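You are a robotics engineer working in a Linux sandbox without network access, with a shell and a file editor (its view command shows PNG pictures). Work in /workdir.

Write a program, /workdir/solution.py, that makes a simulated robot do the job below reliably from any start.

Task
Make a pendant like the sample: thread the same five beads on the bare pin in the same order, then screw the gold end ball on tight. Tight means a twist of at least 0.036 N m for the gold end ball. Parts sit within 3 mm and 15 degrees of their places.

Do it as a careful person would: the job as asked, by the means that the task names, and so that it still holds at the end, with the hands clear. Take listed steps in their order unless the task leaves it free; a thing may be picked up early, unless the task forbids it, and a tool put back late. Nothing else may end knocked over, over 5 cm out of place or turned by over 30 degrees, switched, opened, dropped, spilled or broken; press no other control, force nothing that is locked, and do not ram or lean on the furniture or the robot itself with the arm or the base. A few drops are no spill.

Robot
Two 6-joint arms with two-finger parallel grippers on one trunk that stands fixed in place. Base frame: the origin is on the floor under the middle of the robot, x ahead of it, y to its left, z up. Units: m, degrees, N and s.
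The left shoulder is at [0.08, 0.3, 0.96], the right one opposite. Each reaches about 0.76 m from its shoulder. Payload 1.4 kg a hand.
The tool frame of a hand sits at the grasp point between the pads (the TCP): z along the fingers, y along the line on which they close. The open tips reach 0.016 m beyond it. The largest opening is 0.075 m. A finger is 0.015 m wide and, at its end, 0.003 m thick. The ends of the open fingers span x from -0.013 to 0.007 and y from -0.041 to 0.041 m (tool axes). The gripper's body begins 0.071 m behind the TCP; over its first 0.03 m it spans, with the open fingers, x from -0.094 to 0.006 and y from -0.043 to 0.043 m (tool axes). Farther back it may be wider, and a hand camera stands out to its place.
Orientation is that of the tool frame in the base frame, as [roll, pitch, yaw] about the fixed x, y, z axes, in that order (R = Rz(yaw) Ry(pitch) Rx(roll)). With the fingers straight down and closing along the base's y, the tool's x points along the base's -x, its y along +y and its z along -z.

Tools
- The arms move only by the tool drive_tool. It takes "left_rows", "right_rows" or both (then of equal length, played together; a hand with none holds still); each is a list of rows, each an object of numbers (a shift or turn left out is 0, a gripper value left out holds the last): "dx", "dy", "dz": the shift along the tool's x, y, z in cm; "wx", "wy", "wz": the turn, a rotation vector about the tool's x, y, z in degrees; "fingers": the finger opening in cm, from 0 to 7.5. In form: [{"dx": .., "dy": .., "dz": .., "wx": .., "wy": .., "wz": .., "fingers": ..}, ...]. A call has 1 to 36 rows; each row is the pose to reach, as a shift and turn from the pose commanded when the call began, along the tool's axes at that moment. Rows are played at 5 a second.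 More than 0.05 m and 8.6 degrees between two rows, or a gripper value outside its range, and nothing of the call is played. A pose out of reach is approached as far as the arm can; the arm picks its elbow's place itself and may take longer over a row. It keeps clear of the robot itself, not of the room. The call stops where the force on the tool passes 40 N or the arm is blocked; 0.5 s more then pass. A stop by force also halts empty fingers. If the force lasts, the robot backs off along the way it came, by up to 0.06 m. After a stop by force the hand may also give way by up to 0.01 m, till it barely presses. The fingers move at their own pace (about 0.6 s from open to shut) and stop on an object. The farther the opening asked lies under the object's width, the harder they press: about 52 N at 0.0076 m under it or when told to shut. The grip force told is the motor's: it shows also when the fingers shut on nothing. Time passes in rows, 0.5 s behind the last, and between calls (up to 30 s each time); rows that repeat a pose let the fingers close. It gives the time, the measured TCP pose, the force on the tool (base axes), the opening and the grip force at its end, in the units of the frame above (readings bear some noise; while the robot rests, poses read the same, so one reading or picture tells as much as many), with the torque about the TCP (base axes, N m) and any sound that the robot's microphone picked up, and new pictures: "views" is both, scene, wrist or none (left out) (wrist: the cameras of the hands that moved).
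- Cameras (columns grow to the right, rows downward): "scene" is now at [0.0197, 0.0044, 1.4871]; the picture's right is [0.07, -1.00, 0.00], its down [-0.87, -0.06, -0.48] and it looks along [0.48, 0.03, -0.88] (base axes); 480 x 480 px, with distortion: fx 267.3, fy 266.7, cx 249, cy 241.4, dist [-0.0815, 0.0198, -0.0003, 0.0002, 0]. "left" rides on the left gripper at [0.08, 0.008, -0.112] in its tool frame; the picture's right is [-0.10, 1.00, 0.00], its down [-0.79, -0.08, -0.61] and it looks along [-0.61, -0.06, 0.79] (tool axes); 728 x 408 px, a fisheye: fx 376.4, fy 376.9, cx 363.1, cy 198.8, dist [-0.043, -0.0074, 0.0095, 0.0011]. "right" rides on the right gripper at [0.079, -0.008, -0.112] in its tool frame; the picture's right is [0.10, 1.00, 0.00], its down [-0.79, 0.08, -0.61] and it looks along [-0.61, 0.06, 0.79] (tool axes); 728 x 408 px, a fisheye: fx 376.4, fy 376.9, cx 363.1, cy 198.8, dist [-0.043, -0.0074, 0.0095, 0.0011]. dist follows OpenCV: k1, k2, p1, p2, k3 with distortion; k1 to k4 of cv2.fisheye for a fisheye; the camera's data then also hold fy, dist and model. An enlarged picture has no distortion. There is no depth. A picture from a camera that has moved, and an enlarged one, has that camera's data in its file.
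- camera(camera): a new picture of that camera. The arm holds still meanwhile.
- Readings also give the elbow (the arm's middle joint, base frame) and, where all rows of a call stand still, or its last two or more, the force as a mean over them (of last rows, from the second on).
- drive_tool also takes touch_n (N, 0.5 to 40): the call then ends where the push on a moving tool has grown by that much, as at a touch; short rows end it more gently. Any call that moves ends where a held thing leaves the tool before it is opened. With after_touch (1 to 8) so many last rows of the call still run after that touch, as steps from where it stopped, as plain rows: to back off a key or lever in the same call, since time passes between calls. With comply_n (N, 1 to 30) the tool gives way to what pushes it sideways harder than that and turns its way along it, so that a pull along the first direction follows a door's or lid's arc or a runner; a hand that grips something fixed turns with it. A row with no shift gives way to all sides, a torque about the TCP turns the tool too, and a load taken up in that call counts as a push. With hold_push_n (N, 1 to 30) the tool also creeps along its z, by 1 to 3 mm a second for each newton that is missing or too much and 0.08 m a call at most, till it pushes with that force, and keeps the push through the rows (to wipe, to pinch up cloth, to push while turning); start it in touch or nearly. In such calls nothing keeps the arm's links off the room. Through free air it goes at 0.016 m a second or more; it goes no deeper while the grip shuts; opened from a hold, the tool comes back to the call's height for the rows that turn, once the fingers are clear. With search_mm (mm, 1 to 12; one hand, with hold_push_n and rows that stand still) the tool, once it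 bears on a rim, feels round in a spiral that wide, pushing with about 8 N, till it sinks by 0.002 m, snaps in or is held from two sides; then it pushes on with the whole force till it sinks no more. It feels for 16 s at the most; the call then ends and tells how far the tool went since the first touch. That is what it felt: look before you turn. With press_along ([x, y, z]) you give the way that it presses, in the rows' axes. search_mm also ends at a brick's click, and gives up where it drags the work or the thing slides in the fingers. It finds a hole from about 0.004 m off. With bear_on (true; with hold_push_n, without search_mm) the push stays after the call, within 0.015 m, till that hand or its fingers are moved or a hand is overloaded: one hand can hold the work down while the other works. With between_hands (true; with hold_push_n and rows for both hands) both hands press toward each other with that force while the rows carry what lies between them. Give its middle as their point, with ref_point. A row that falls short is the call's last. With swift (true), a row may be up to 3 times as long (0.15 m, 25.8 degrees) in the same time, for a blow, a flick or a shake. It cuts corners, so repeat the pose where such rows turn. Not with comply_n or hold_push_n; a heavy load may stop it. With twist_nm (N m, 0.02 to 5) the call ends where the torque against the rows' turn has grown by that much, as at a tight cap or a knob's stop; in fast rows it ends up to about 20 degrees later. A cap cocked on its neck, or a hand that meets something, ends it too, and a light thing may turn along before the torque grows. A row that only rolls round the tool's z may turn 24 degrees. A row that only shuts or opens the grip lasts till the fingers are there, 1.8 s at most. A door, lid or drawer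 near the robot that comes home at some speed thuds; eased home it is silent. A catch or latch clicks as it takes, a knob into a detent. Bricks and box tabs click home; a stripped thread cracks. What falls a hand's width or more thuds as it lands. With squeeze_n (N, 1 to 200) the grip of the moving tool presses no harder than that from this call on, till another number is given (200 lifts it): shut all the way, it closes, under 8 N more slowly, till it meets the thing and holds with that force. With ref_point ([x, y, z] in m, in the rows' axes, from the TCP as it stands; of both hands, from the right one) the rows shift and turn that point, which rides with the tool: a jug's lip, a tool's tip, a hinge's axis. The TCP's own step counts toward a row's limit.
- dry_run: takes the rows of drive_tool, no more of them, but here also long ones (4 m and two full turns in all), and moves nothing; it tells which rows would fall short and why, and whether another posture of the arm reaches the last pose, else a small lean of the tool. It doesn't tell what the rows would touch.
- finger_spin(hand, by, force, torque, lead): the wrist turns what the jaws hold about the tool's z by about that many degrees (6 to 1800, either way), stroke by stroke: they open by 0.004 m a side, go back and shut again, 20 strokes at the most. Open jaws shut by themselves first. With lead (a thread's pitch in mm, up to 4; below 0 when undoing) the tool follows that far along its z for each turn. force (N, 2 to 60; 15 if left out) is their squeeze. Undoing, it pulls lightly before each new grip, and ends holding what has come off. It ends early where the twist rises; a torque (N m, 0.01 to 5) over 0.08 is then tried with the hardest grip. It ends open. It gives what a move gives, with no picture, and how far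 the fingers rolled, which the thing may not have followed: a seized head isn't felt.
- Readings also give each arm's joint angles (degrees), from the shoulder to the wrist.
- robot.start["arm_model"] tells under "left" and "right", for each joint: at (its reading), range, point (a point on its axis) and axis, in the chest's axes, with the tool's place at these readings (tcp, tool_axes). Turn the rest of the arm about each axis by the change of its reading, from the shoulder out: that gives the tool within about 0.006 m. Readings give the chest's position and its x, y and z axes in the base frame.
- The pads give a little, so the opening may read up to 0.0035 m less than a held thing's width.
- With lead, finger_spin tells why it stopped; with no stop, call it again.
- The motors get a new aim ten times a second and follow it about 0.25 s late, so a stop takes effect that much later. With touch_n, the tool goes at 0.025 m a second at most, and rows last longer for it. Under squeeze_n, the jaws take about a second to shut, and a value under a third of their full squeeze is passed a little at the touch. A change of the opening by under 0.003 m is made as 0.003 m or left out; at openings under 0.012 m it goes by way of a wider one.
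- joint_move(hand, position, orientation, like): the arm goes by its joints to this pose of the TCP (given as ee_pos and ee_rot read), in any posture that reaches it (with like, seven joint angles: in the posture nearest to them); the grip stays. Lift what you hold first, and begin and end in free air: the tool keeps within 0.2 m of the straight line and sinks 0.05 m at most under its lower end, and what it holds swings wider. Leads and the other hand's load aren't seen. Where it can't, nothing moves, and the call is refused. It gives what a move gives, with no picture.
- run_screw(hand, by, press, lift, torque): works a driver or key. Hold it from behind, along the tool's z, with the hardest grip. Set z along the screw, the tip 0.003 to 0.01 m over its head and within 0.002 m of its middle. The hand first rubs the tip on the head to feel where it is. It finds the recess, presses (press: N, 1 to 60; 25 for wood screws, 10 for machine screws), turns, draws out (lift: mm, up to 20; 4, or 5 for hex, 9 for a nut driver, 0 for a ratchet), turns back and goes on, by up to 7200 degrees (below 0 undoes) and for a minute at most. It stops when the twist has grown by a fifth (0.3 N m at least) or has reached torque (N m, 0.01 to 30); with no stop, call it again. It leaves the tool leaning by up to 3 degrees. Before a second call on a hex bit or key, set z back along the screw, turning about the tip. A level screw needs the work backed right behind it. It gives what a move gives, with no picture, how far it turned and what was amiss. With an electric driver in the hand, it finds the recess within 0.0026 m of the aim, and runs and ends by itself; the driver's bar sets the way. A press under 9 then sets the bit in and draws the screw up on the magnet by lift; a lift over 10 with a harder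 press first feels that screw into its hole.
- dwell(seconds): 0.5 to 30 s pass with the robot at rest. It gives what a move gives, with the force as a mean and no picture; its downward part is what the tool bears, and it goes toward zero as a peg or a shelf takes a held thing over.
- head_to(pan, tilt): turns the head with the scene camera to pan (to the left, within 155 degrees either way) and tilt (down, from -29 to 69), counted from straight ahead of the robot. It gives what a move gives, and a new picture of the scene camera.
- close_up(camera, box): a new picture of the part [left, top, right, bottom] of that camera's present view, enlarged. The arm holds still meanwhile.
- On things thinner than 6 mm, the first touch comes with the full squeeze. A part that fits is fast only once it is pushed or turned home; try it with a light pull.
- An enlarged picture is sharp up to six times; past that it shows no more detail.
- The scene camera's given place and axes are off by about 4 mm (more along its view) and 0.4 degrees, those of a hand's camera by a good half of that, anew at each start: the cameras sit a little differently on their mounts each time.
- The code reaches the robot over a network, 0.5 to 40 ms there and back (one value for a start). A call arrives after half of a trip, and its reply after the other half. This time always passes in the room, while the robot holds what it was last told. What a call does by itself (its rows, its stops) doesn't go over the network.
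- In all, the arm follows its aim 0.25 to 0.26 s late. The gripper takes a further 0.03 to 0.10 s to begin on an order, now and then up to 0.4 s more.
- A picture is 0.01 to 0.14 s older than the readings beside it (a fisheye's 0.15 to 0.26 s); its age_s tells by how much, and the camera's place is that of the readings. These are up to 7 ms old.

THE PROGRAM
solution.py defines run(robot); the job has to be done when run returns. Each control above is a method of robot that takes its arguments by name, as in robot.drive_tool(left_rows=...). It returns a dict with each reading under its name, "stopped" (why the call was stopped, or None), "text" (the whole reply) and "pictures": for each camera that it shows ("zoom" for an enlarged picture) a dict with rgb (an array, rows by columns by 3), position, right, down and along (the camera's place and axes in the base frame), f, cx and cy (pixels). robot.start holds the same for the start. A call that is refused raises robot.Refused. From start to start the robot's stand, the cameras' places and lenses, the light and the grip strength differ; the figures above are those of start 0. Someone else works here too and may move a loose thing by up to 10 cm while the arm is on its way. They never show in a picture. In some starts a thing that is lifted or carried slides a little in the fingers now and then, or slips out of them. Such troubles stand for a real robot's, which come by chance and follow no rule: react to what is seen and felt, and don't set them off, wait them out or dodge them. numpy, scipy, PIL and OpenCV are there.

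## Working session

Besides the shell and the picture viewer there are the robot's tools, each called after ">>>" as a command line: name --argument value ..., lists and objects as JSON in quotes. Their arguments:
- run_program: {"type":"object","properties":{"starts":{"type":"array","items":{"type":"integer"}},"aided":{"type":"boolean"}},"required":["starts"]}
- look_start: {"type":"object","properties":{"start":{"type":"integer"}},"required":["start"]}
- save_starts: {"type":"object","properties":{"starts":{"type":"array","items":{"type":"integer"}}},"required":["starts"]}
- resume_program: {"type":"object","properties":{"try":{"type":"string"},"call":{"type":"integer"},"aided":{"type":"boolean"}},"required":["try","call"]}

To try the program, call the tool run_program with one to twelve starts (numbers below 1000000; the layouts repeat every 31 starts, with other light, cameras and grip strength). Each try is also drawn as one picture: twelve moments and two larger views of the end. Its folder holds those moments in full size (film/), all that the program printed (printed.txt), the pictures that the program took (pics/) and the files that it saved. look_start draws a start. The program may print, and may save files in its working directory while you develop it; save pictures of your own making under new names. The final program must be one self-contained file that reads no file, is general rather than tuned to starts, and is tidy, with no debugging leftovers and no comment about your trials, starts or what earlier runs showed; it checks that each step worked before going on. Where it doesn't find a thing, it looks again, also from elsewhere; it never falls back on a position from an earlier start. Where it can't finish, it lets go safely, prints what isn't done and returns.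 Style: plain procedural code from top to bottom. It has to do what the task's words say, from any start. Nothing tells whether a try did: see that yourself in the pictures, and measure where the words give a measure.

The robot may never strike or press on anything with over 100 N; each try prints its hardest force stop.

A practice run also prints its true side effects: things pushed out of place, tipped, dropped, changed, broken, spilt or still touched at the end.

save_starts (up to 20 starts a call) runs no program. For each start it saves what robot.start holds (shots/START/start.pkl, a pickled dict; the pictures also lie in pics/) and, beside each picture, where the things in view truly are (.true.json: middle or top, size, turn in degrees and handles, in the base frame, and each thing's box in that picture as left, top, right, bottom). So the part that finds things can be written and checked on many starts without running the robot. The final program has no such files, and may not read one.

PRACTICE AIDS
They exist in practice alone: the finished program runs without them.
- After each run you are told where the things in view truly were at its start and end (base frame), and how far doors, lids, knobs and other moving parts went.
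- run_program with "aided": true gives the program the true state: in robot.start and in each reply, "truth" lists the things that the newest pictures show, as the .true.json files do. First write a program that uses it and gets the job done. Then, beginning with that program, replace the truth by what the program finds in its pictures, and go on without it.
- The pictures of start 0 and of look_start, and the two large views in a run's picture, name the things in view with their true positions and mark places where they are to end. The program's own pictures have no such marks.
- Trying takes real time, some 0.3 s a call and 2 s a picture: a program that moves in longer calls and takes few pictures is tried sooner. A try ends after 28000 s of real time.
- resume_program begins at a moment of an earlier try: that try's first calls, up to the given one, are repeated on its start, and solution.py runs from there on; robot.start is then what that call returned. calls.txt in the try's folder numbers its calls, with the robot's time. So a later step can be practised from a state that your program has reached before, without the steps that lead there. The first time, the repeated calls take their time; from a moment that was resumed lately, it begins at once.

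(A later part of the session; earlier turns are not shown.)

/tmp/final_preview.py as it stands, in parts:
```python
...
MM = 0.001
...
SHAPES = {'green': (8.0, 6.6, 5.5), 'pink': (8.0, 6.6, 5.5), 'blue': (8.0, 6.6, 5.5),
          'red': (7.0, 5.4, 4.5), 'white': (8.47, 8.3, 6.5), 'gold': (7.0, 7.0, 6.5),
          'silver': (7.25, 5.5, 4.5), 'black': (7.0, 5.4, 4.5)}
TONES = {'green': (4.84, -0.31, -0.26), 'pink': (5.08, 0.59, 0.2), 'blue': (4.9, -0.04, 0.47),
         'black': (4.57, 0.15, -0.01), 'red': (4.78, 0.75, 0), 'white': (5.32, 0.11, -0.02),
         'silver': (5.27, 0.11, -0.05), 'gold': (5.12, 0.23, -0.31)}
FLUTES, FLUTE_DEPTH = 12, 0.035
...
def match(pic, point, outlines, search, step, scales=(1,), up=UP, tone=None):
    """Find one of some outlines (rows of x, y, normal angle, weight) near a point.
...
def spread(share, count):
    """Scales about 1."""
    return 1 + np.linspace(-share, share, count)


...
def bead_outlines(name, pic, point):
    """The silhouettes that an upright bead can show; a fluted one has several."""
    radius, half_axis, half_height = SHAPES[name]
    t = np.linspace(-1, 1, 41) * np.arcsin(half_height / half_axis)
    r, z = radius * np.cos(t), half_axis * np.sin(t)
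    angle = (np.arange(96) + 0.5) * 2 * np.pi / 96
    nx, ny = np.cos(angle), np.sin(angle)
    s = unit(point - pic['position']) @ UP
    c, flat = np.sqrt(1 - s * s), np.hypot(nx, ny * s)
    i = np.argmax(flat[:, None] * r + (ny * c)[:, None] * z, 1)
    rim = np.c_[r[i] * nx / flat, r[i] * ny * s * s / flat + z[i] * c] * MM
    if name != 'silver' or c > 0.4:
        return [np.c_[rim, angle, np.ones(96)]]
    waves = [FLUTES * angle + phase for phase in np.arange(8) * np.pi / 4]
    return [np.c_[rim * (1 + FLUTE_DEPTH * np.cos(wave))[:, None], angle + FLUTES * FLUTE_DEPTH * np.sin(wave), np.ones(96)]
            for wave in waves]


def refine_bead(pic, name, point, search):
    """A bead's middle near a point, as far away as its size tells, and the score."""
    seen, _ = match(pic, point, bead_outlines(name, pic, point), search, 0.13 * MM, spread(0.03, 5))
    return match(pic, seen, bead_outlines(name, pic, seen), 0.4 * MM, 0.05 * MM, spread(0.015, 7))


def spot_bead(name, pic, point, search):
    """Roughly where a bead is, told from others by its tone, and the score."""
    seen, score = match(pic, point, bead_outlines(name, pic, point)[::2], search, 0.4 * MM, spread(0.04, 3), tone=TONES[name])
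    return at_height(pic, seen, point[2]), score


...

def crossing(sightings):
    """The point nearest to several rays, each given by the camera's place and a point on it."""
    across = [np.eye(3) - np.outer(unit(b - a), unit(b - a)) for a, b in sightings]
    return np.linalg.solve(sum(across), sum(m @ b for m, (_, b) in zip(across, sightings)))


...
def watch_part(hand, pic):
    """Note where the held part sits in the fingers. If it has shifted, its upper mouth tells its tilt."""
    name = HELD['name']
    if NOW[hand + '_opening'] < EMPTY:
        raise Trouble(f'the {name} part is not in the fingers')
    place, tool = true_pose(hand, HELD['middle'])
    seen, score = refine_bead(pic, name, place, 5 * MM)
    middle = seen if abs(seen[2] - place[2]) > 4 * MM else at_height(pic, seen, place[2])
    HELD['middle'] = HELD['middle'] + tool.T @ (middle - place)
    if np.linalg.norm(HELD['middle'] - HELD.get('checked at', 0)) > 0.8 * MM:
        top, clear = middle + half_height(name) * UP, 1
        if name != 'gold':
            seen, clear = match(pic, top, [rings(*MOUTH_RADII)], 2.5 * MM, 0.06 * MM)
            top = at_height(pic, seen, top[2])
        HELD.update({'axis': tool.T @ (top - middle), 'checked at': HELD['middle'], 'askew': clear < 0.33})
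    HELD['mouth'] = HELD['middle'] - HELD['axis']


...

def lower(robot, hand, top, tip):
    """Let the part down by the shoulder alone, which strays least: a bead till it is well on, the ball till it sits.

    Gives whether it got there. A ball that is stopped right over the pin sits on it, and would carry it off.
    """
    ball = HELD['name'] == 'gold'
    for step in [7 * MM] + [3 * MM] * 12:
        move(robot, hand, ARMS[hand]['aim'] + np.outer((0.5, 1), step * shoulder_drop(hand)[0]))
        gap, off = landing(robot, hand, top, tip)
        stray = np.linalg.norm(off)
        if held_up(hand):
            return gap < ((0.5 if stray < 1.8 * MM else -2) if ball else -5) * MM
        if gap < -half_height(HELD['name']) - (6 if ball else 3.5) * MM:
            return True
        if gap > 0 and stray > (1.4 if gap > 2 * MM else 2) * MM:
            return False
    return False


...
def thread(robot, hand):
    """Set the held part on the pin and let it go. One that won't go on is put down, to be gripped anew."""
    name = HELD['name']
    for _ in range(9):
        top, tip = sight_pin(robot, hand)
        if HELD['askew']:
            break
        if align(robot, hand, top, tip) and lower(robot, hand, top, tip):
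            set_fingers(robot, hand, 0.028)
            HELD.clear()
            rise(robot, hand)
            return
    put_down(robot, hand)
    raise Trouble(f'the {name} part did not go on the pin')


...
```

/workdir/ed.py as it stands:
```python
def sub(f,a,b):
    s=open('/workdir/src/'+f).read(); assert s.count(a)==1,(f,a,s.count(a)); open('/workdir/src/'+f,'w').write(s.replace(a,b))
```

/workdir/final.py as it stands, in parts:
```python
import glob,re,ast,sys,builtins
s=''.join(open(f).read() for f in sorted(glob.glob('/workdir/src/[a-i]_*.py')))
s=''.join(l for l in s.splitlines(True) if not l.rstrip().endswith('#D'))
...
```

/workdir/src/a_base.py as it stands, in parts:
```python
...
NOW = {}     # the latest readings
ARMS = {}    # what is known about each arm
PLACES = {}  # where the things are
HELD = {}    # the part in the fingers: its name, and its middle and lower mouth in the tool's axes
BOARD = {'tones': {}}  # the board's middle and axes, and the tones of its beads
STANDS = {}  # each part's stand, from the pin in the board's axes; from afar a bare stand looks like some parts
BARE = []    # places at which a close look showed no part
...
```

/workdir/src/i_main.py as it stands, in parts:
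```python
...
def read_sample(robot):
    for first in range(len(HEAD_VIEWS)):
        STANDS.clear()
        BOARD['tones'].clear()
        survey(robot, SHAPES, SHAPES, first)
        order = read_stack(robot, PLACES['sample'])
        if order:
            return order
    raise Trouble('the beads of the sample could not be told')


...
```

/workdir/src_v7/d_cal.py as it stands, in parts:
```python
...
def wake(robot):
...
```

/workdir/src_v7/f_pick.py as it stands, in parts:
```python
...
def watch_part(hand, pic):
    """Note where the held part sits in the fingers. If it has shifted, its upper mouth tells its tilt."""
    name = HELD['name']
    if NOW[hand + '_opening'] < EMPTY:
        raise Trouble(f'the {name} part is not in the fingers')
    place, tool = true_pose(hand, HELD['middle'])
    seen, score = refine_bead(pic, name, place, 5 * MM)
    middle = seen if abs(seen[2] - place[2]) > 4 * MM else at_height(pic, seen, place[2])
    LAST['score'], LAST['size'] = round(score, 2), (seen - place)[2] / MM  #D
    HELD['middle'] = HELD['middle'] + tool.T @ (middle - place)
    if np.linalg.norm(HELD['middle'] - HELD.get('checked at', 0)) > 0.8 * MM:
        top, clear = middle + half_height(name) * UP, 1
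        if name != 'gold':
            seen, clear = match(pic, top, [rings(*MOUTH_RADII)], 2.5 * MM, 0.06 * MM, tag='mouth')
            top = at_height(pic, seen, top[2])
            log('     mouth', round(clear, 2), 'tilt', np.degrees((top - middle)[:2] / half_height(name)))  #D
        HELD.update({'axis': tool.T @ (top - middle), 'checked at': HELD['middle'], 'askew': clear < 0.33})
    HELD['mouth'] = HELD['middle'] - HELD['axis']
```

```bash
cd /workdir; cat > /tmp/e.py <<'EOF'
import sys; sys.path.insert(0,'/workdir')
from ed import sub
s=open('/workdir/src/c_vis.py').read()
i=s.index('\n\ndef crossing('); open('/workdir/src/c_vis.py','w').write(s[:i])
sub('c_vis.py','''    radius, half_axis, half_height = SHAPES[name]
    t = np.linspace(-1, 1, 41) * np.arcsin(half_height / half_axis)
''','''    radius, half_axis, top = SHAPES[name]
    t = np.linspace(-1, 1, 41) * np.arcsin(top / half_axis)
''')
sub('c_vis.py','''    return [np.c_[rim * (1 + FLUTE_DEPTH * np.cos(wave))[:, None], angle + FLUTES * FLUTE_DEPTH * np.sin(wave), np.ones(96)]
            for wave in waves]
''','''    return [np.c_[rim * (1 + FLUTE_DEPTH * np.cos(wave))[:, None],
                  angle + FLUTES * FLUTE_DEPTH * np.sin(wave), np.ones(96)] for wave in waves]
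''')
sub('c_vis.py','''    seen, score = match(pic, point, bead_outlines(name, pic, point)[::2], search, 0.4 * MM, spread(0.04, 3), tone=TONES[name])
''','''    outlines = bead_outlines(name, pic, point)[::2]
    seen, score = match(pic, point, outlines, search, 0.4 * MM, spread(0.04, 3), tone=TONES[name])
''')
sub('g_thread.py','def lower(robot','def let_down(robot')
sub('g_thread.py','and lower(robot','and let_down(robot')
sub('f_pick.py','''    seen, score = refine_bead(pic, name, place, 5 * MM)
''','''    seen, _ = refine_bead(pic, name, place, 5 * MM)
''')
sub('f_pick.py',"round(score, 2), (seen - place)[2] / MM  #D","round(_, 2), (seen - place)[2] / MM  #D")
EOF
python3 /tmp/e.py; python3 final.py /tmp/final_preview.py; awk 'length>120' /tmp/final_preview.py; python3 -m py_compile /tmp/final_preview.py; sed -n 1,110p /tmp/final_preview.py; grep -n -B3 -A3 'the survey\|- calibration' /tmp/final_preview.py
```

```text
unused top: set()
long lines [] lines 1138
"""Make a pendant like the sample: thread its five beads on the bare pin and screw the gold ball on tight.

The head's camera maps the board and reads the sample. The arms' readings are too coarse for a bead's bore,
so each part is picked and threaded under the hand's own camera, looking straight down on it.
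"""
from functools import lru_cache, partial
from itertools import permutations

import cv2
import numpy as np
from scipy import ndimage
from scipy.optimize import least_squares
from scipy.spatial.transform import Rotation

MM = 0.001
UP = np.array([0.0, 0.0, 1.0])
OTHER = {'left': 'right', 'right': 'left'}
SIDE = {'left': 1, 'right': -1}

# The arm: its six working joints, and a dying shake of them (degrees) that outdoes their friction.
JOINTS = [0, 1, 3, 4, 5, 6]
SHAKE = np.array([(1.2, 1.2, -1.1, -1.1, 0.9, 0.9, -0.7, -0.7, 0, 0),
                  (1, -1, 1, -1, 1, -1, 0.8, -0.6, 0, 0),
                  (0, 1, 1, -1, -1, 0.8, 0.8, -0.6, 0, 0)])[[0, 1, 2, 2, 0, 2]].T * [0.37, 0.9, 0.5, 0.4, 0.3, 0.25]

# The hand, in tool axes: where a bead is held, and the pads' front corners.
GRASP = np.array([0.0, 0.0, 0.010])
FINGER_REACH = 7.5 * MM
EMPTY = 8 * MM
PAD_CORNER = np.array([0.005, 0.0, 0.016])
FINGER_HULL = [(0.008, 0.003, 0.017), (0.007, 0.025, -0.04), (-0.05, 0.025, -0.04)]
FINGER_OUTLINES = {
    -1: [(-2.75, -7.6), (0, 0), (1.0, -0.15), (1.8, 0.1), (2.8, -0.7), (5.05, -7.6)],
    1: [(-5.4, -7.6), (-2.85, -0.5), (-1.6, 0.35), (-0.8, 0), (0, 0), (1.1, -7.6)]}

# Leaning one way the hand's camera looks at the fingertips from the side; leaning the other way,
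# with the wrist rolled round, it looks straight down on them.
SIDE_TILT = 35
SIDE_JOINTS = np.array([30.0, 40, 80, 55, 90, 0])
STROKE = 40
OVERHEAD_LEAN = 25
OVERHEAD_ROLLS = (-115, -90, -65)

# The parts: radius, half axis along the bore and half height (mm), and their tone.
SHAPES = {'green': (8.0, 6.6, 5.5), 'pink': (8.0, 6.6, 5.5), 'blue': (8.0, 6.6, 5.5),
          'red': (7.0, 5.4, 4.5), 'white': (8.47, 8.3, 6.5), 'gold': (7.0, 7.0, 6.5),
          'silver': (7.25, 5.5, 4.5), 'black': (7.0, 5.4, 4.5)}
TONES = {'green': (4.84, -0.31, -0.26), 'pink': (5.08, 0.59, 0.2), 'blue': (4.9, -0.04, 0.47),
         'black': (4.57, 0.15, -0.01), 'red': (4.78, 0.75, 0), 'white': (5.32, 0.11, -0.02),
         'silver': (5.27, 0.11, -0.05), 'gold': (5.12, 0.23, -0.31)}
FLUTES, FLUTE_DEPTH = 12, 0.035
MOUTH_RADII = (2.1, 2.88)
PIN_RADIUS = 1.5
PIN_FLAT = 0.62
PIN_LENGTH = 61 * MM
HOLDER_TO_TIP = 63 * MM
FELT_TO_TIP = 87.5 * MM
BALL_SEAT = 2 * MM
CRUISE = 32 * MM
BEAD_COUNT = 5
HEAD_VIEWS = [(0, 56), (-25, 56), (25, 56), (0, 42)]
FELT = (185, 90)
STAND_TOP = 13 * MM
STAND_HEIGHT = 10.5 * MM
HOLDER_HEIGHT = 27 * MM
HOLDER = [(17.65, 13.67, 0), (17.65, 13.67, 15), (24.5, 19.5, 15)]

NOW = {}     # the latest readings
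ARMS = {}    # what is known about each arm
PLACES = {}  # where the things are
HELD = {}    # the part in the fingers: its name, and its middle and lower mouth in the tool's axes
BOARD = {'tones': {}}  # the board's middle and axes, and the tones of its beads
STANDS = {}  # each part's stand, from the pin in the board's axes; from afar a bare stand looks like some parts
BARE = []    # places at which a close look showed no part


class Trouble(Exception):
    """A step can't be finished."""


def unit(v):
    return np.asarray(v, float) / np.linalg.norm(v)


def rotation(degrees):
    return cv2.Rodrigues(np.radians(np.asarray(degrees, float)))[0]


def turn_of(R):
    return Rotation.from_matrix(R).as_rotvec(degrees=True)


def attitude(yaw, tilt=SIDE_TILT):
    """Fingers down, leaning by tilt toward the heading yaw."""
    return rotation([0, 0, yaw]) @ rotation([0, -tilt, 0]) @ np.diag([-1.0, 1.0, -1.0])


# ---------------------------------------------------------------- the arms

def chain(hand, q, point=(0, 0, 0)):
    """Place of a point of the tool, the tool's axes and their Jacobian at the joint angles q."""
    model = ARMS[hand]['model']
    R, shift = np.array(NOW['chest axes'], float).T, ARMS[hand]['chest']
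    axes, pivots = [], []
    for i, angle in zip(JOINTS, q):
        axis, pivot = unit(R @ model['axis'][i]), R @ model['point'][i] + shift
        turn = rotation(axis * (angle - model['at'][i]))
        R, shift = turn @ R, turn @ (shift - pivot) + pivot
        axes.append(axis)
        pivots.append(pivot)
494-    return at_height(pic, seen, top[2]), score
495-
496-
497:# ---------------------------------------------------------------- calibration
498-
499-def wake(robot):
500-    NOW.update(robot.start)
--
605-    raise Trouble(f'the {hand} hand did not find the board')
606-
607-
608:# ---------------------------------------------------------------- the survey
609-
610-def find_board(pic):
611-    """The purple board is the bluest wide patch before the robot; its size tells how high it lies."""
```

```bash
cd /workdir; cat > /tmp/e.py <<'EOF'
import sys; sys.path.insert(0,'/workdir')
from ed import sub
sub('a_base.py','''MOUTH_RADII = (2.1, 2.88)
PIN_RADIUS = 1.5
PIN_FLAT = 0.62
PIN_LENGTH = 61 * MM
HOLDER_TO_TIP = 63 * MM
FELT_TO_TIP = 87.5 * MM
BALL_SEAT = 2 * MM
CRUISE = 32 * MM
BEAD_COUNT = 5
HEAD_VIEWS = [(0, 56), (-25, 56), (25, 56), (0, 42)]
FELT = (185, 90)
STAND_TOP = 13 * MM
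STAND_HEIGHT = 10.5 * MM
HOLDER_HEIGHT = 27 * MM
HOLDER = [(17.65, 13.67, 0), (17.65, 13.67, 15), (24.5, 19.5, 15)]
''','''MOUTH_RADII = (2.1, 2.88)
BEAD_COUNT = 5

# The pin, its holder's plates (half length, half width, drop), the board's half size and the stands on it (mm).
PIN_RADIUS = 1.5
PIN_FLAT = 0.62
PIN_LENGTH = 61 * MM
BALL_SEAT = 2 * MM
HOLDER = [(17.65, 13.67, 0), (17.65, 13.67, 15), (24.5, 19.5, 15)]
HOLDER_HEIGHT = 27 * MM
HOLDER_TO_TIP = 63 * MM
FELT = (185, 90)
FELT_TO_TIP = 87.5 * MM
STAND_TOP = 13 * MM
STAND_HEIGHT = 10.5 * MM

# How high over the pin's tip the hands travel, and the head's pans and tilts for looking over the board.
CRUISE = 32 * MM
HEAD_VIEWS = [(0, 56), (-25, 56), (25, 56), (0, 42)]
''')
sub('a_base.py',"BOARD = {'tones': {}}  # the board's","BOARD = {}   # the board's")
sub('d_cal.py','''def wake(robot):
''','''def wake(robot):
    for memory in (NOW, ARMS, PLACES, HELD, BOARD, STANDS, BARE):
        memory.clear()
''')
sub('i_main.py',"BOARD['tones'].clear()","BOARD['tones'] = {}")
EOF
python3 /tmp/e.py; python3 final.py; python3 -m py_compile solution.py; grep -n '#' solution.py; cp -r src src_v8; cp solution.py final_v8.py
```

```text
unused top: set()
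long lines [] lines 1144
20:# The arm: its six working joints, and a dying shake of them (degrees) that outdoes their friction.
26:# The hand, in tool axes: where a bead is held, and the pads' front corners.
36:# Leaning one way the hand's camera looks at the fingertips from the side; leaning the other way,
37:# with the wrist rolled round, it looks straight down on them.
44:# The parts: radius, half axis along the bore and half height (mm), and their tone.
55:# The pin, its holder's plates (half length, half width, drop), the board's half size and the stands on it (mm).
68:# How high over the pin's tip the hands travel, and the head's pans and tilts for looking over the board.
72:NOW = {}     # the latest readings
73:ARMS = {}    # what is known about each arm
74:PLACES = {}  # where the things are
75:HELD = {}    # the part in the fingers: its name, and its middle and lower mouth in the tool's axes
76:BOARD = {}   # the board's middle and axes, and the tones of its beads
77:STANDS = {}  # each part's stand, from the pin in the board's axes; from afar a bare stand looks like some parts
78:BARE = []    # places at which a close look showed no part
102:# ---------------------------------------------------------------- the arms
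282:# ---------------------------------------------------------------- pictures
501:# ---------------------------------------------------------------- calibration
614:# ---------------------------------------------------------------- the survey
753:# ---------------------------------------------------------------- picking
866:# ---------------------------------------------------------------- threading
956:# ---------------------------------------------------------------- screwing
1018:# ---------------------------------------------------------------- the job
```

>>> run_program --starts '[12417,25161,37314,49625,62367,92997,124012,217013,341009,465010,620011,837022]' --aided false

```text
start 12417: the program ran to its end; ended at 771 s after 508 calls; force stops 0; side effects: none; picture: runs/044_start12417/film.png
truly, at the start (base frame, m): green glass bead middle [0.505, 0.11, 0.824], turned -90.0 degrees; fluted silver bead middle [0.425, -0.11, 0.823], turned -90.0 degrees; white pearl bead middle [0.43, 0.155, 0.825], turned -90.0 degrees; pink glass bead middle [0.505, 0.155, 0.824], turned -90.0 degrees; black glass bead middle [0.43, 0.065, 0.823], turned -90.0 degrees; gold end ball middle [0.425, -0.155, 0.826], turned -90.0 degrees; blue glass bead middle [0.43, 0.11, 0.824], turned -90.0 degrees; sample pendant middle [0.525, -0.135, 0.861], turned -90.0 degrees; red glass bead middle [0.425, -0.065, 0.823], turned -90.0 degrees; packing drawer middle [0.553, 0.25, 0.699], slid to 0.0 (shut 0.0, open 0.28); terminal enter key middle [0.651, -0.174, 0.827], slid to -0.0 (shut 0.0, open 0.002); terminal zero key middle [0.651, -0.15, 0.827], slid to -0.0 (shut 0.0, open 0.002); terminal nine key middle [0.672, -0.174, 0.827], slid to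 -0.0 (shut 0.0, open 0.002); bare pendant pin middle [0.475, 0.0, 0.857], turned -90.0 degrees; terminal clear key middle [0.651, -0.126, 0.827], slid to -0.0 (shut 0.0, open 0.002); bead board middle [0.475, 0.0, 0.816], turned -90.0 degrees
truly, at the end (base frame, m): green glass bead middle [0.475, 0.0, 0.841], turned -104.0 degrees; fluted silver bead middle [0.476, 0.0, 0.851], turned -93.0 degrees; white pearl bead middle [0.476, 0.0, 0.862], turned -102.0 degrees; pink glass bead middle [0.476, 0.0, 0.874], turned -112.0 degrees; black glass bead middle [0.476, 0.0, 0.884], turned -97.0 degrees; gold end ball middle [0.475, 0.0, 0.895], turned -175.0 degrees; blue glass bead middle [0.43, 0.11, 0.824], turned -90.0 degrees; sample pendant middle [0.525, -0.135, 0.861], turned -90.0 degrees; red glass bead middle [0.425, -0.065, 0.823], turned -90.0 degrees; packing drawer middle [0.553, 0.25, 0.699], slid to 0.0 (shut 0.0, open 0.28); terminal enter key middle [0.651, -0.174, 0.827], slid to -0.0 (shut 0.0, open 0.002); terminal zero key middle [0.651, -0.15, 0.827], slid to -0.0 (shut 0.0, open 0.002); terminal nine key middle [0.672, -0.174, 0.827], slid to -0.0 (shut 0.0, open 0.002)
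truly, parts that move: packing drawer slides from 0 (shut) to 280 (open) mm: 0 at the start, 0 to 0 on the way, 0 at the end; terminal enter key slides from 0 (shut) to 2 (open) mm: -0 at the start, -0 to -0 on the way, -0 at the end; terminal zero key slides from 0 (shut) to 2 (open) mm: -0 at the start, -0 to -0 on the way, -0 at the end; terminal nine key slides from 0 (shut) to 2 (open) mm: -0 at the start, -0 to -0 on the way, -0 at the end; terminal clear key slides from 0 (shut) to 2 (open) mm: -0 at the start, -0 to -0 on the way, -0 at the end; terminal eight key slides from 0 (shut) to 2 (open) mm: -0 at the start, -0 to -0 on the way, -0 at the end; terminal six key slides from 0 (shut) to 2 (open) mm: -0 at the start, -0 to -0 on the way, -0 at the end; terminal seven key slides from 0 (shut) to 2 (open) mm: -0 at the start, -0 to -0 on the way, -0 at the end
Done: green, silver, white, pink, black and the gold ball, screwed tight.

start 25161: the program ran to its end; ended at 773 s after 501 calls; force stops 0; side effects: none; picture: runs/044_start25161/film.png
truly, at the start (base frame, m): green glass bead middle [0.455, 0.06, 0.824], turned -90.0 degrees; fluted silver bead middle [0.375, -0.16, 0.823], turned -90.0 degrees; white pearl bead middle [0.38, 0.105, 0.825], turned -90.0 degrees; pink glass bead middle [0.455, 0.105, 0.824], turned -90.0 degrees; black glass bead middle [0.38, 0.015, 0.823], turned -90.0 degrees; gold end ball middle [0.375, -0.205, 0.826], turned -90.0 degrees; sample pendant middle [0.475, -0.185, 0.861], turned -90.0 degrees; red glass bead middle [0.375, -0.115, 0.823], turned -90.0 degrees; terminal enter key middle [0.601, -0.224, 0.827], slid to -0.0 (shut 0.0, open 0.002); terminal zero key middle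 [0.601, -0.2, 0.827], slid to -0.0 (shut 0.0, open 0.002); packing drawer middle [0.503, 0.2, 0.699], slid to 0.0 (shut 0.0, open 0.28); terminal nine key middle [0.622, -0.224, 0.827], slid to -0.0 (shut 0.0, open 0.002); terminal clear key middle [0.601, -0.176, 0.827], slid to -0.0 (shut 0.0, open 0.002); blue glass bead middle [0.38, 0.06, 0.824], turned -90.0 degrees; terminal eight key middle [0.622, -0.2, 0.827], slid to -0.0 (shut 0.0, open 0.002); bare pendant pin middle [0.425, -0.05, 0.857], turned -90.0 degrees
truly, at the end (base frame, m): green glass bead middle [0.425, -0.05, 0.841], turned -103.0 degrees; fluted silver bead middle [0.426, -0.05, 0.851], turned -93.0 degrees; white pearl bead middle [0.425, -0.05, 0.862], turned -102.0 degrees; pink glass bead middle [0.425, -0.05, 0.874], turned -112.0 degrees; black glass bead middle [0.425, -0.05, 0.884], turned -109.0 degrees; gold end ball middle [0.425, -0.05, 0.895], turned -165.0 degrees; sample pendant middle [0.475, -0.185, 0.861], turned -90.0 degrees; red glass bead middle [0.375, -0.115, 0.823], turned -90.0 degrees; terminal enter key middle [0.601, -0.224, 0.827], slid to -0.0 (shut 0.0, open 0.002); terminal zero key middle [0.601, -0.2, 0.827], slid to -0.0 (shut 0.0, open 0.002); terminal nine key middle [0.622, -0.224, 0.827], slid to -0.0 (shut 0.0, open 0.002); blue glass bead middle [0.38, 0.06, 0.824], turned -90.0 degrees; packing drawer middle [0.503, 0.2, 0.699], slid to 0.0 (shut 0.0, open 0.28); terminal clear key middle [0.601, -0.176, 0.827], slid to -0.0 (shut 0.0, open 0.002); terminal eight key middle [0.622, -0.2, 0.827], slid to -0.0 (shut 0.0, open 0.002); terminal six key middle [0.643, -0.224, 0.827], slid to -0.0 (shut 0.0, open 0.002)
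truly, parts that move: terminal enter key slides from 0 (shut) to 2 (open) mm: -0 at the start, -0 to -0 on the way, -0 at the end; terminal zero key slides from 0 (shut) to 2 (open) mm: -0 at the start, -0 to -0 on the way, -0 at the end; packing drawer slides from 0 (shut) to 280 (open) mm: 0 at the start, 0 to 0 on the way, 0 at the end; terminal nine key slides from 0 (shut) to 2 (open) mm: -0 at the start, -0 to -0 on the way, -0 at the end; terminal clear key slides from 0 (shut) to 2 (open) mm: -0 at the start, -0 to -0 on the way, -0 at the end; terminal eight key slides from 0 (shut) to 2 (open) mm: -0 at the start, -0 to -0 on the way, -0 at the end; terminal seven key slides from 0 (shut) to 2 (open) mm: -0 at the start, -0 to -0 on the way, -0 at the end; terminal six key slides from 0 (shut) to 2 (open) mm: -0 at the start, -0 to -0 on the way, -0 at the end
Done: green, silver, white, pink, black and the gold ball, screwed tight.

start 37314: the program ran to its end; ended at 767 s after 506 calls; force stops 0; side effects: none; picture: runs/044_start37314/film.png
truly, at the start (base frame, m): green glass bead middle [0.405, 0.06, 0.824], turned -90.0 degrees; fluted silver bead middle [0.325, -0.16, 0.823], turned -90.0 degrees; white pearl bead middle [0.33, 0.105, 0.825], turned -90.0 degrees; pink glass bead middle [0.405, 0.105, 0.824], turned -90.0 degrees; black glass bead middle [0.33, 0.015, 0.823], turned -90.0 degrees; gold end ball middle [0.325, -0.205, 0.826], turned -90.0 degrees; sample pendant middle [0.425, -0.185, 0.861], turned -90.0 degrees; terminal enter key middle [0.551, -0.224, 0.827], slid to -0.0 (shut 0.0, open 0.002); terminal zero key middle [0.551, -0.2, 0.827], slid to -0.0 (shut 0.0, open 0.002); terminal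 nine key middle [0.572, -0.224, 0.827], slid to -0.0 (shut 0.0, open 0.002); terminal clear key middle [0.551, -0.176, 0.827], slid to -0.0 (shut 0.0, open 0.002); red glass bead middle [0.325, -0.115, 0.823], turned -90.0 degrees; terminal eight key middle [0.572, -0.2, 0.827], slid to -0.0 (shut 0.0, open 0.002); terminal six key middle [0.593, -0.224, 0.827], slid to -0.0 (shut 0.0, open 0.002); terminal seven key middle [0.572, -0.176, 0.827], slid to -0.0 (shut 0.0, open 0.002); packing drawer middle [0.453, 0.2, 0.699], slid to 0.0 (shut 0.0, open 0.28)
truly, at the end (base frame, m): green glass bead middle [0.375, -0.05, 0.841], turned -104.0 degrees; fluted silver bead middle [0.375, -0.05, 0.851], turned -90.0 degrees; white pearl bead middle [0.375, -0.05, 0.862], turned -101.0 degrees; pink glass bead middle [0.375, -0.05, 0.874], turned -112.0 degrees; black glass bead middle [0.375, -0.05, 0.884], turned -107.0 degrees; gold end ball middle [0.375, -0.05, 0.895], turned -168.0 degrees; sample pendant middle [0.425, -0.185, 0.861], turned -90.0 degrees; terminal enter key middle [0.551, -0.224, 0.827], slid to -0.0 (shut 0.0, open 0.002); red glass bead middle [0.325, -0.115, 0.823], turned -90.0 degrees; terminal zero key middle [0.551, -0.2, 0.827], slid to -0.0 (shut 0.0, open 0.002); terminal nine key middle [0.572, -0.224, 0.827], slid to -0.0 (shut 0.0, open 0.002); terminal eight key middle [0.572, -0.2, 0.827], slid to -0.0 (shut 0.0, open 0.002); terminal clear key middle [0.551, -0.176, 0.827], slid to -0.0 (shut 0.0, open 0.002); terminal six key middle [0.593, -0.224, 0.827], slid to -0.0 (shut 0.0, open 0.002); terminal five key middle [0.593, -0.2, 0.827], slid to -0.0 (shut 0.0, open 0.002); terminal seven key middle [0.572, -0.176, 0.827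], slid to -0.0 (shut 0.0, open 0.002)
truly, parts that move: terminal enter key slides from 0 (shut) to 2 (open) mm: -0 at the start, -0 to -0 on the way, -0 at the end; terminal zero key slides from 0 (shut) to 2 (open) mm: -0 at the start, -0 to -0 on the way, -0 at the end; terminal nine key slides from 0 (shut) to 2 (open) mm: -0 at the start, -0 to -0 on the way, -0 at the end; terminal clear key slides from 0 (shut) to 2 (open) mm: -0 at the start, -0 to -0 on the way, -0 at the end; terminal eight key slides from 0 (shut) to 2 (open) mm: -0 at the start, -0 to -0 on the way, -0 at the end; terminal six key slides from 0 (shut) to 2 (open) mm: -0 at the start, -0 to -0 on the way, -0 at the end; terminal seven key slides from 0 (shut) to 2 (open) mm: -0 at the start, -0 to -0 on the way, -0 at the end; packing drawer slides from 0 (shut) to 280 (open) mm: 0 at the start, 0 to 0 on the way, 0 at the end
Done: green, silver, white, pink, black and the gold ball, screwed tight.

start 49625: the program ran to its end; ended at 781 s after 507 calls; force stops 0; side effects: none; picture: runs/044_start49625/film.png
truly, at the start (base frame, m): green glass bead middle [0.455, 0.06, 0.824], turned -90.0 degrees; fluted silver bead middle [0.375, -0.16, 0.823], turned -90.0 degrees; white pearl bead middle [0.38, 0.105, 0.825], turned -90.0 degrees; pink glass bead middle [0.455, 0.105, 0.824], turned -90.0 degrees; black glass bead middle [0.38, 0.015, 0.823], turned -90.0 degrees; gold end ball middle [0.375, -0.205, 0.826], turned -90.0 degrees; sample pendant middle [0.475, -0.185, 0.861], turned -90.0 degrees; red glass bead middle [0.375, -0.115, 0.823], turned -90.0 degrees; terminal enter key middle [0.601, -0.224, 0.827], slid to -0.0 (shut 0.0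, open 0.002); terminal zero key middle [0.601, -0.2, 0.827], slid to -0.0 (shut 0.0, open 0.002); packing drawer middle [0.503, 0.2, 0.699], slid to 0.0 (shut 0.0, open 0.28); terminal nine key middle [0.622, -0.224, 0.827], slid to -0.0 (shut 0.0, open 0.002); terminal clear key middle [0.601, -0.176, 0.827], slid to -0.0 (shut 0.0, open 0.002); blue glass bead middle [0.38, 0.06, 0.824], turned -90.0 degrees; terminal eight key middle [0.622, -0.2, 0.827], slid to -0.0 (shut 0.0, open 0.002); bare pendant pin middle [0.425, -0.05, 0.857], turned -90.0 degrees
truly, at the end (base frame, m): green glass bead middle [0.425, -0.049, 0.841], turned -100.0 degrees; fluted silver bead middle [0.425, -0.049, 0.851], turned -101.0 degrees; white pearl bead middle [0.426, -0.05, 0.862], turned -100.0 degrees; pink glass bead middle [0.426, -0.05, 0.874], turned -109.0 degrees; black glass bead middle [0.426, -0.05, 0.884], turned -107.0 degrees; gold end ball middle [0.426, -0.05, 0.895], turned -175.0 degrees; sample pendant middle [0.476, -0.185, 0.861], turned -90.0 degrees; red glass bead middle [0.376, -0.115, 0.823], turned -90.0 degrees; terminal enter key middle [0.601, -0.224, 0.827], slid to -0.0 (shut 0.0, open 0.002); terminal zero key middle [0.601, -0.2, 0.827], slid to -0.0 (shut 0.0, open 0.002); terminal nine key middle [0.622, -0.224, 0.827], slid to -0.0 (shut 0.0, open 0.002); terminal clear key middle [0.601, -0.176, 0.827], slid to -0.0 (shut 0.0, open 0.002); terminal eight key middle [0.622, -0.2, 0.827], slid to -0.0 (shut 0.0, open 0.002); terminal six key middle [0.643, -0.224, 0.827], slid to -0.0 (shut 0.0, open 0.002); blue glass bead middle [0.381, 0.06, 0.824], turned -90.0 degrees; bare pendant pin middle [0.426, -0.05, 0.857], turned -92.0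 degrees
truly, parts that move: terminal enter key slides from 0 (shut) to 2 (open) mm: -0 at the start, -0 to -0 on the way, -0 at the end; terminal zero key slides from 0 (shut) to 2 (open) mm: -0 at the start, -0 to -0 on the way, -0 at the end; packing drawer slides from 0 (shut) to 280 (open) mm: 0 at the start, 0 to 0 on the way, 0 at the end; terminal nine key slides from 0 (shut) to 2 (open) mm: -0 at the start, -0 to -0 on the way, -0 at the end; terminal clear key slides from 0 (shut) to 2 (open) mm: -0 at the start, -0 to -0 on the way, -0 at the end; terminal eight key slides from 0 (shut) to 2 (open) mm: -0 at the start, -0 to -0 on the way, -0 at the end; terminal seven key slides from 0 (shut) to 2 (open) mm: -0 at the start, -0 to -0 on the way, -0 at the end; terminal six key slides from 0 (shut) to 2 (open) mm: -0 at the start, -0 to -0 on the way, -0 at the end
Done: green, silver, white, pink, black and the gold ball, screwed tight.

start 62367: the program ran to its end; ended at 767 s after 491 calls; force stops 0; side effects: none; picture: runs/044_start62367/film.png
truly, at the start (base frame, m): green glass bead middle [0.405, 0.06, 0.824], turned -90.0 degrees; fluted silver bead middle [0.325, -0.16, 0.823], turned -90.0 degrees; white pearl bead middle [0.33, 0.105, 0.825], turned -90.0 degrees; pink glass bead middle [0.405, 0.105, 0.824], turned -90.0 degrees; black glass bead middle [0.33, 0.015, 0.823], turned -90.0 degrees; gold end ball middle [0.325, -0.205, 0.826], turned -90.0 degrees; sample pendant middle [0.425, -0.185, 0.861], turned -90.0 degrees; terminal enter key middle [0.551, -0.224, 0.827], slid to -0.0 (shut 0.0, open 0.002); terminal zero key middle [0.551, -0.2, 0.827], slid to -0.0 (shut 0.0, open 0.002);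 terminal nine key middle [0.572, -0.224, 0.827], slid to -0.0 (shut 0.0, open 0.002); red glass bead middle [0.325, -0.115, 0.823], turned -90.0 degrees; terminal clear key middle [0.551, -0.176, 0.827], slid to -0.0 (shut 0.0, open 0.002); terminal eight key middle [0.572, -0.2, 0.827], slid to -0.0 (shut 0.0, open 0.002); packing drawer middle [0.453, 0.2, 0.699], slid to 0.0 (shut 0.0, open 0.28); terminal six key middle [0.593, -0.224, 0.827], slid to -0.0 (shut 0.0, open 0.002); terminal seven key middle [0.572, -0.176, 0.827], slid to -0.0 (shut 0.0, open 0.002)
truly, at the end (base frame, m): green glass bead middle [0.376, -0.049, 0.841], turned -104.0 degrees; fluted silver bead middle [0.375, -0.05, 0.851], turned -91.0 degrees; white pearl bead middle [0.376, -0.049, 0.862], turned -99.0 degrees; pink glass bead middle [0.375, -0.049, 0.874], turned -111.0 degrees; black glass bead middle [0.375, -0.049, 0.884], turned -107.0 degrees; gold end ball middle [0.375, -0.05, 0.895], turned -162.0 degrees; sample pendant middle [0.425, -0.185, 0.861], turned -90.0 degrees; terminal enter key middle [0.551, -0.224, 0.827], slid to -0.0 (shut 0.0, open 0.002); red glass bead middle [0.325, -0.115, 0.823], turned -90.0 degrees; terminal zero key middle [0.551, -0.2, 0.827], slid to -0.0 (shut 0.0, open 0.002); terminal nine key middle [0.572, -0.224, 0.827], slid to -0.0 (shut 0.0, open 0.002); terminal eight key middle [0.572, -0.2, 0.827], slid to -0.0 (shut 0.0, open 0.002); terminal clear key middle [0.551, -0.176, 0.827], slid to -0.0 (shut 0.0, open 0.002); terminal six key middle [0.593, -0.224, 0.827], slid to -0.0 (shut 0.0, open 0.002); packing drawer middle [0.453, 0.2, 0.699], slid to 0.0 (shut 0.0, open 0.28); terminal seven key middle [0.572, -0.176,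 0.827], slid to -0.0 (shut 0.0, open 0.002)
truly, parts that move: terminal enter key slides from 0 (shut) to 2 (open) mm: -0 at the start, -0 to -0 on the way, -0 at the end; terminal zero key slides from 0 (shut) to 2 (open) mm: -0 at the start, -0 to -0 on the way, -0 at the end; terminal nine key slides from 0 (shut) to 2 (open) mm: -0 at the start, -0 to -0 on the way, -0 at the end; terminal clear key slides from 0 (shut) to 2 (open) mm: -0 at the start, -0 to -0 on the way, -0 at the end; terminal eight key slides from 0 (shut) to 2 (open) mm: -0 at the start, -0 to -0 on the way, -0 at the end; packing drawer slides from 0 (shut) to 280 (open) mm: 0 at the start, 0 to 0 on the way, 0 at the end; terminal six key slides from 0 (shut) to 2 (open) mm: -0 at the start, -0 to -0 on the way, -0 at the end; terminal seven key slides from 0 (shut) to 2 (open) mm: -0 at the start, -0 to -0 on the way, -0 at the end
Done: green, silver, white, pink, black and the gold ball, screwed tight.

start 92997: the program ran to its end; ended at 825 s after 521 calls; force stops 0; side effects: none; picture: runs/044_start92997/film.png
truly, at the start (base frame, m): green glass bead middle [0.505, 0.11, 0.824], turned -90.0 degrees; fluted silver bead middle [0.425, -0.11, 0.823], turned -90.0 degrees; white pearl bead middle [0.43, 0.155, 0.825], turned -90.0 degrees; pink glass bead middle [0.505, 0.155, 0.824], turned -90.0 degrees; black glass bead middle [0.43, 0.065, 0.823], turned -90.0 degrees; gold end ball middle [0.425, -0.155, 0.826], turned -90.0 degrees; blue glass bead middle [0.43, 0.11, 0.824], turned -90.0 degrees; sample pendant middle [0.525, -0.135, 0.861], turned -90.0 degrees; red glass bead middle [0.425, -0.065, 0.823], turned -90.0 degrees; packing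 drawer middle [0.553, 0.25, 0.699], slid to 0.0 (shut 0.0, open 0.28); terminal enter key middle [0.651, -0.174, 0.827], slid to -0.0 (shut 0.0, open 0.002); terminal zero key middle [0.651, -0.15, 0.827], slid to -0.0 (shut 0.0, open 0.002); terminal nine key middle [0.672, -0.174, 0.827], slid to -0.0 (shut 0.0, open 0.002); bare pendant pin middle [0.475, 0.0, 0.857], turned -90.0 degrees; terminal clear key middle [0.651, -0.126, 0.827], slid to -0.0 (shut 0.0, open 0.002); bead board middle [0.475, 0.0, 0.816], turned -90.0 degrees
truly, at the end (base frame, m): green glass bead middle [0.475, -0.001, 0.841], turned -101.0 degrees; fluted silver bead middle [0.475, 0.0, 0.851], turned -94.0 degrees; white pearl bead middle [0.475, -0.001, 0.862], turned -105.0 degrees; pink glass bead middle [0.475, -0.001, 0.874], turned -115.0 degrees; black glass bead middle [0.475, 0.0, 0.884], turned -101.0 degrees; gold end ball middle [0.475, 0.0, 0.895], turned -178.0 degrees; blue glass bead middle [0.43, 0.11, 0.824], turned -90.0 degrees; sample pendant middle [0.525, -0.135, 0.861], turned -90.0 degrees; red glass bead middle [0.425, -0.065, 0.823], turned -90.0 degrees; packing drawer middle [0.553, 0.25, 0.699], slid to 0.0 (shut 0.0, open 0.28); terminal enter key middle [0.651, -0.174, 0.827], slid to -0.0 (shut 0.0, open 0.002); terminal zero key middle [0.651, -0.15, 0.827], slid to -0.0 (shut 0.0, open 0.002); terminal nine key middle [0.672, -0.174, 0.827], slid to -0.0 (shut 0.0, open 0.002); bare pendant pin middle [0.475, 0.0, 0.857], turned -92.0 degrees
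truly, parts that move: packing drawer slides from 0 (shut) to 280 (open) mm: 0 at the start, 0 to 0 on the way, 0 at the end; terminal enter key slides from 0 (shut) to 2 (open) mm: -0 at the start, -0 to -0 on the way, -0 at the end; terminal zero key slides from 0 (shut) to 2 (open) mm: -0 at the start, -0 to -0 on the way, -0 at the end; terminal nine key slides from 0 (shut) to 2 (open) mm: -0 at the start, -0 to -0 on the way, -0 at the end; terminal clear key slides from 0 (shut) to 2 (open) mm: -0 at the start, -0 to -0 on the way, -0 at the end; terminal eight key slides from 0 (shut) to 2 (open) mm: -0 at the start, -0 to -0 on the way, -0 at the end; terminal six key slides from 0 (shut) to 2 (open) mm: -0 at the start, -0 to -0 on the way, -0 at the end; terminal seven key slides from 0 (shut) to 2 (open) mm: -0 at the start, -0 to -0 on the way, -0 at the end
Done: green, silver, white, pink, black and the gold ball, screwed tight.

start 124012: the program ran to its end; ended at 858 s after 554 calls; force stops 0; side effects: none; picture: runs/044_start124012/film.png
truly, at the start (base frame, m): green glass bead middle [0.455, -0.04, 0.824], turned -90.0 degrees; fluted silver bead middle [0.375, -0.26, 0.823], turned -90.0 degrees; white pearl bead middle [0.38, 0.005, 0.825], turned -90.0 degrees; pink glass bead middle [0.455, 0.005, 0.824], turned -90.0 degrees; black glass bead middle [0.38, -0.085, 0.823], turned -90.0 degrees; gold end ball middle [0.375, -0.305, 0.826], turned -90.0 degrees; sample pendant middle [0.475, -0.285, 0.861], turned -90.0 degrees; red glass bead middle [0.375, -0.215, 0.823], turned -90.0 degrees; bare pendant pin middle [0.425, -0.15, 0.857], turned -90.0 degrees; bead board middle [0.425, -0.15, 0.816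], turned -90.0 degrees; terminal zero key middle [0.601, -0.3, 0.827], slid to -0.0 (shut 0.0, open 0.002); terminal clear key middle [0.601, -0.276, 0.827], slid to -0.0 (shut 0.0, open 0.002); terminal enter key middle [0.601, -0.324, 0.827], slid to -0.0 (shut 0.0, open 0.002); terminal eight key middle [0.622, -0.3, 0.827], slid to -0.0 (shut 0.0, open 0.002); terminal seven key middle [0.622, -0.276, 0.827], slid to -0.0 (shut 0.0, open 0.002); terminal nine key middle [0.622, -0.324, 0.827], slid to -0.0 (shut 0.0, open 0.002)
truly, at the end (base frame, m): green glass bead middle [0.426, -0.149, 0.841], turned -102.0 degrees; fluted silver bead middle [0.426, -0.149, 0.851], turned -89.0 degrees; white pearl bead middle [0.426, -0.149, 0.862], turned -119.0 degrees; pink glass bead middle [0.426, -0.149, 0.874], turned -119.0 degrees; black glass bead middle [0.427, -0.15, 0.884], turned -124.0 degrees; gold end ball middle [0.426, -0.15, 0.895], turned 6.0 degrees; sample pendant middle [0.476, -0.285, 0.861], turned -90.0 degrees; red glass bead middle [0.376, -0.215, 0.823], turned -90.0 degrees; bare pendant pin middle [0.426, -0.15, 0.857], turned -92.0 degrees; bead board middle [0.426, -0.15, 0.816], turned -90.0 degrees; terminal enter key middle [0.601, -0.324, 0.827], slid to -0.0 (shut 0.0, open 0.002); terminal zero key middle [0.601, -0.3, 0.827], slid to -0.0 (shut 0.0, open 0.002); terminal clear key middle [0.601, -0.276, 0.827], slid to -0.0 (shut 0.0, open 0.002); terminal nine key middle [0.622, -0.324, 0.827], slid to -0.0 (shut 0.0, open 0.002); terminal eight key middle [0.622, -0.3, 0.827], slid to -0.0 (shut 0.0, open 0.002); terminal seven key middle [0.622, -0.276, 0.827], slid to -0.0 (shut 0.0, open 0.002)
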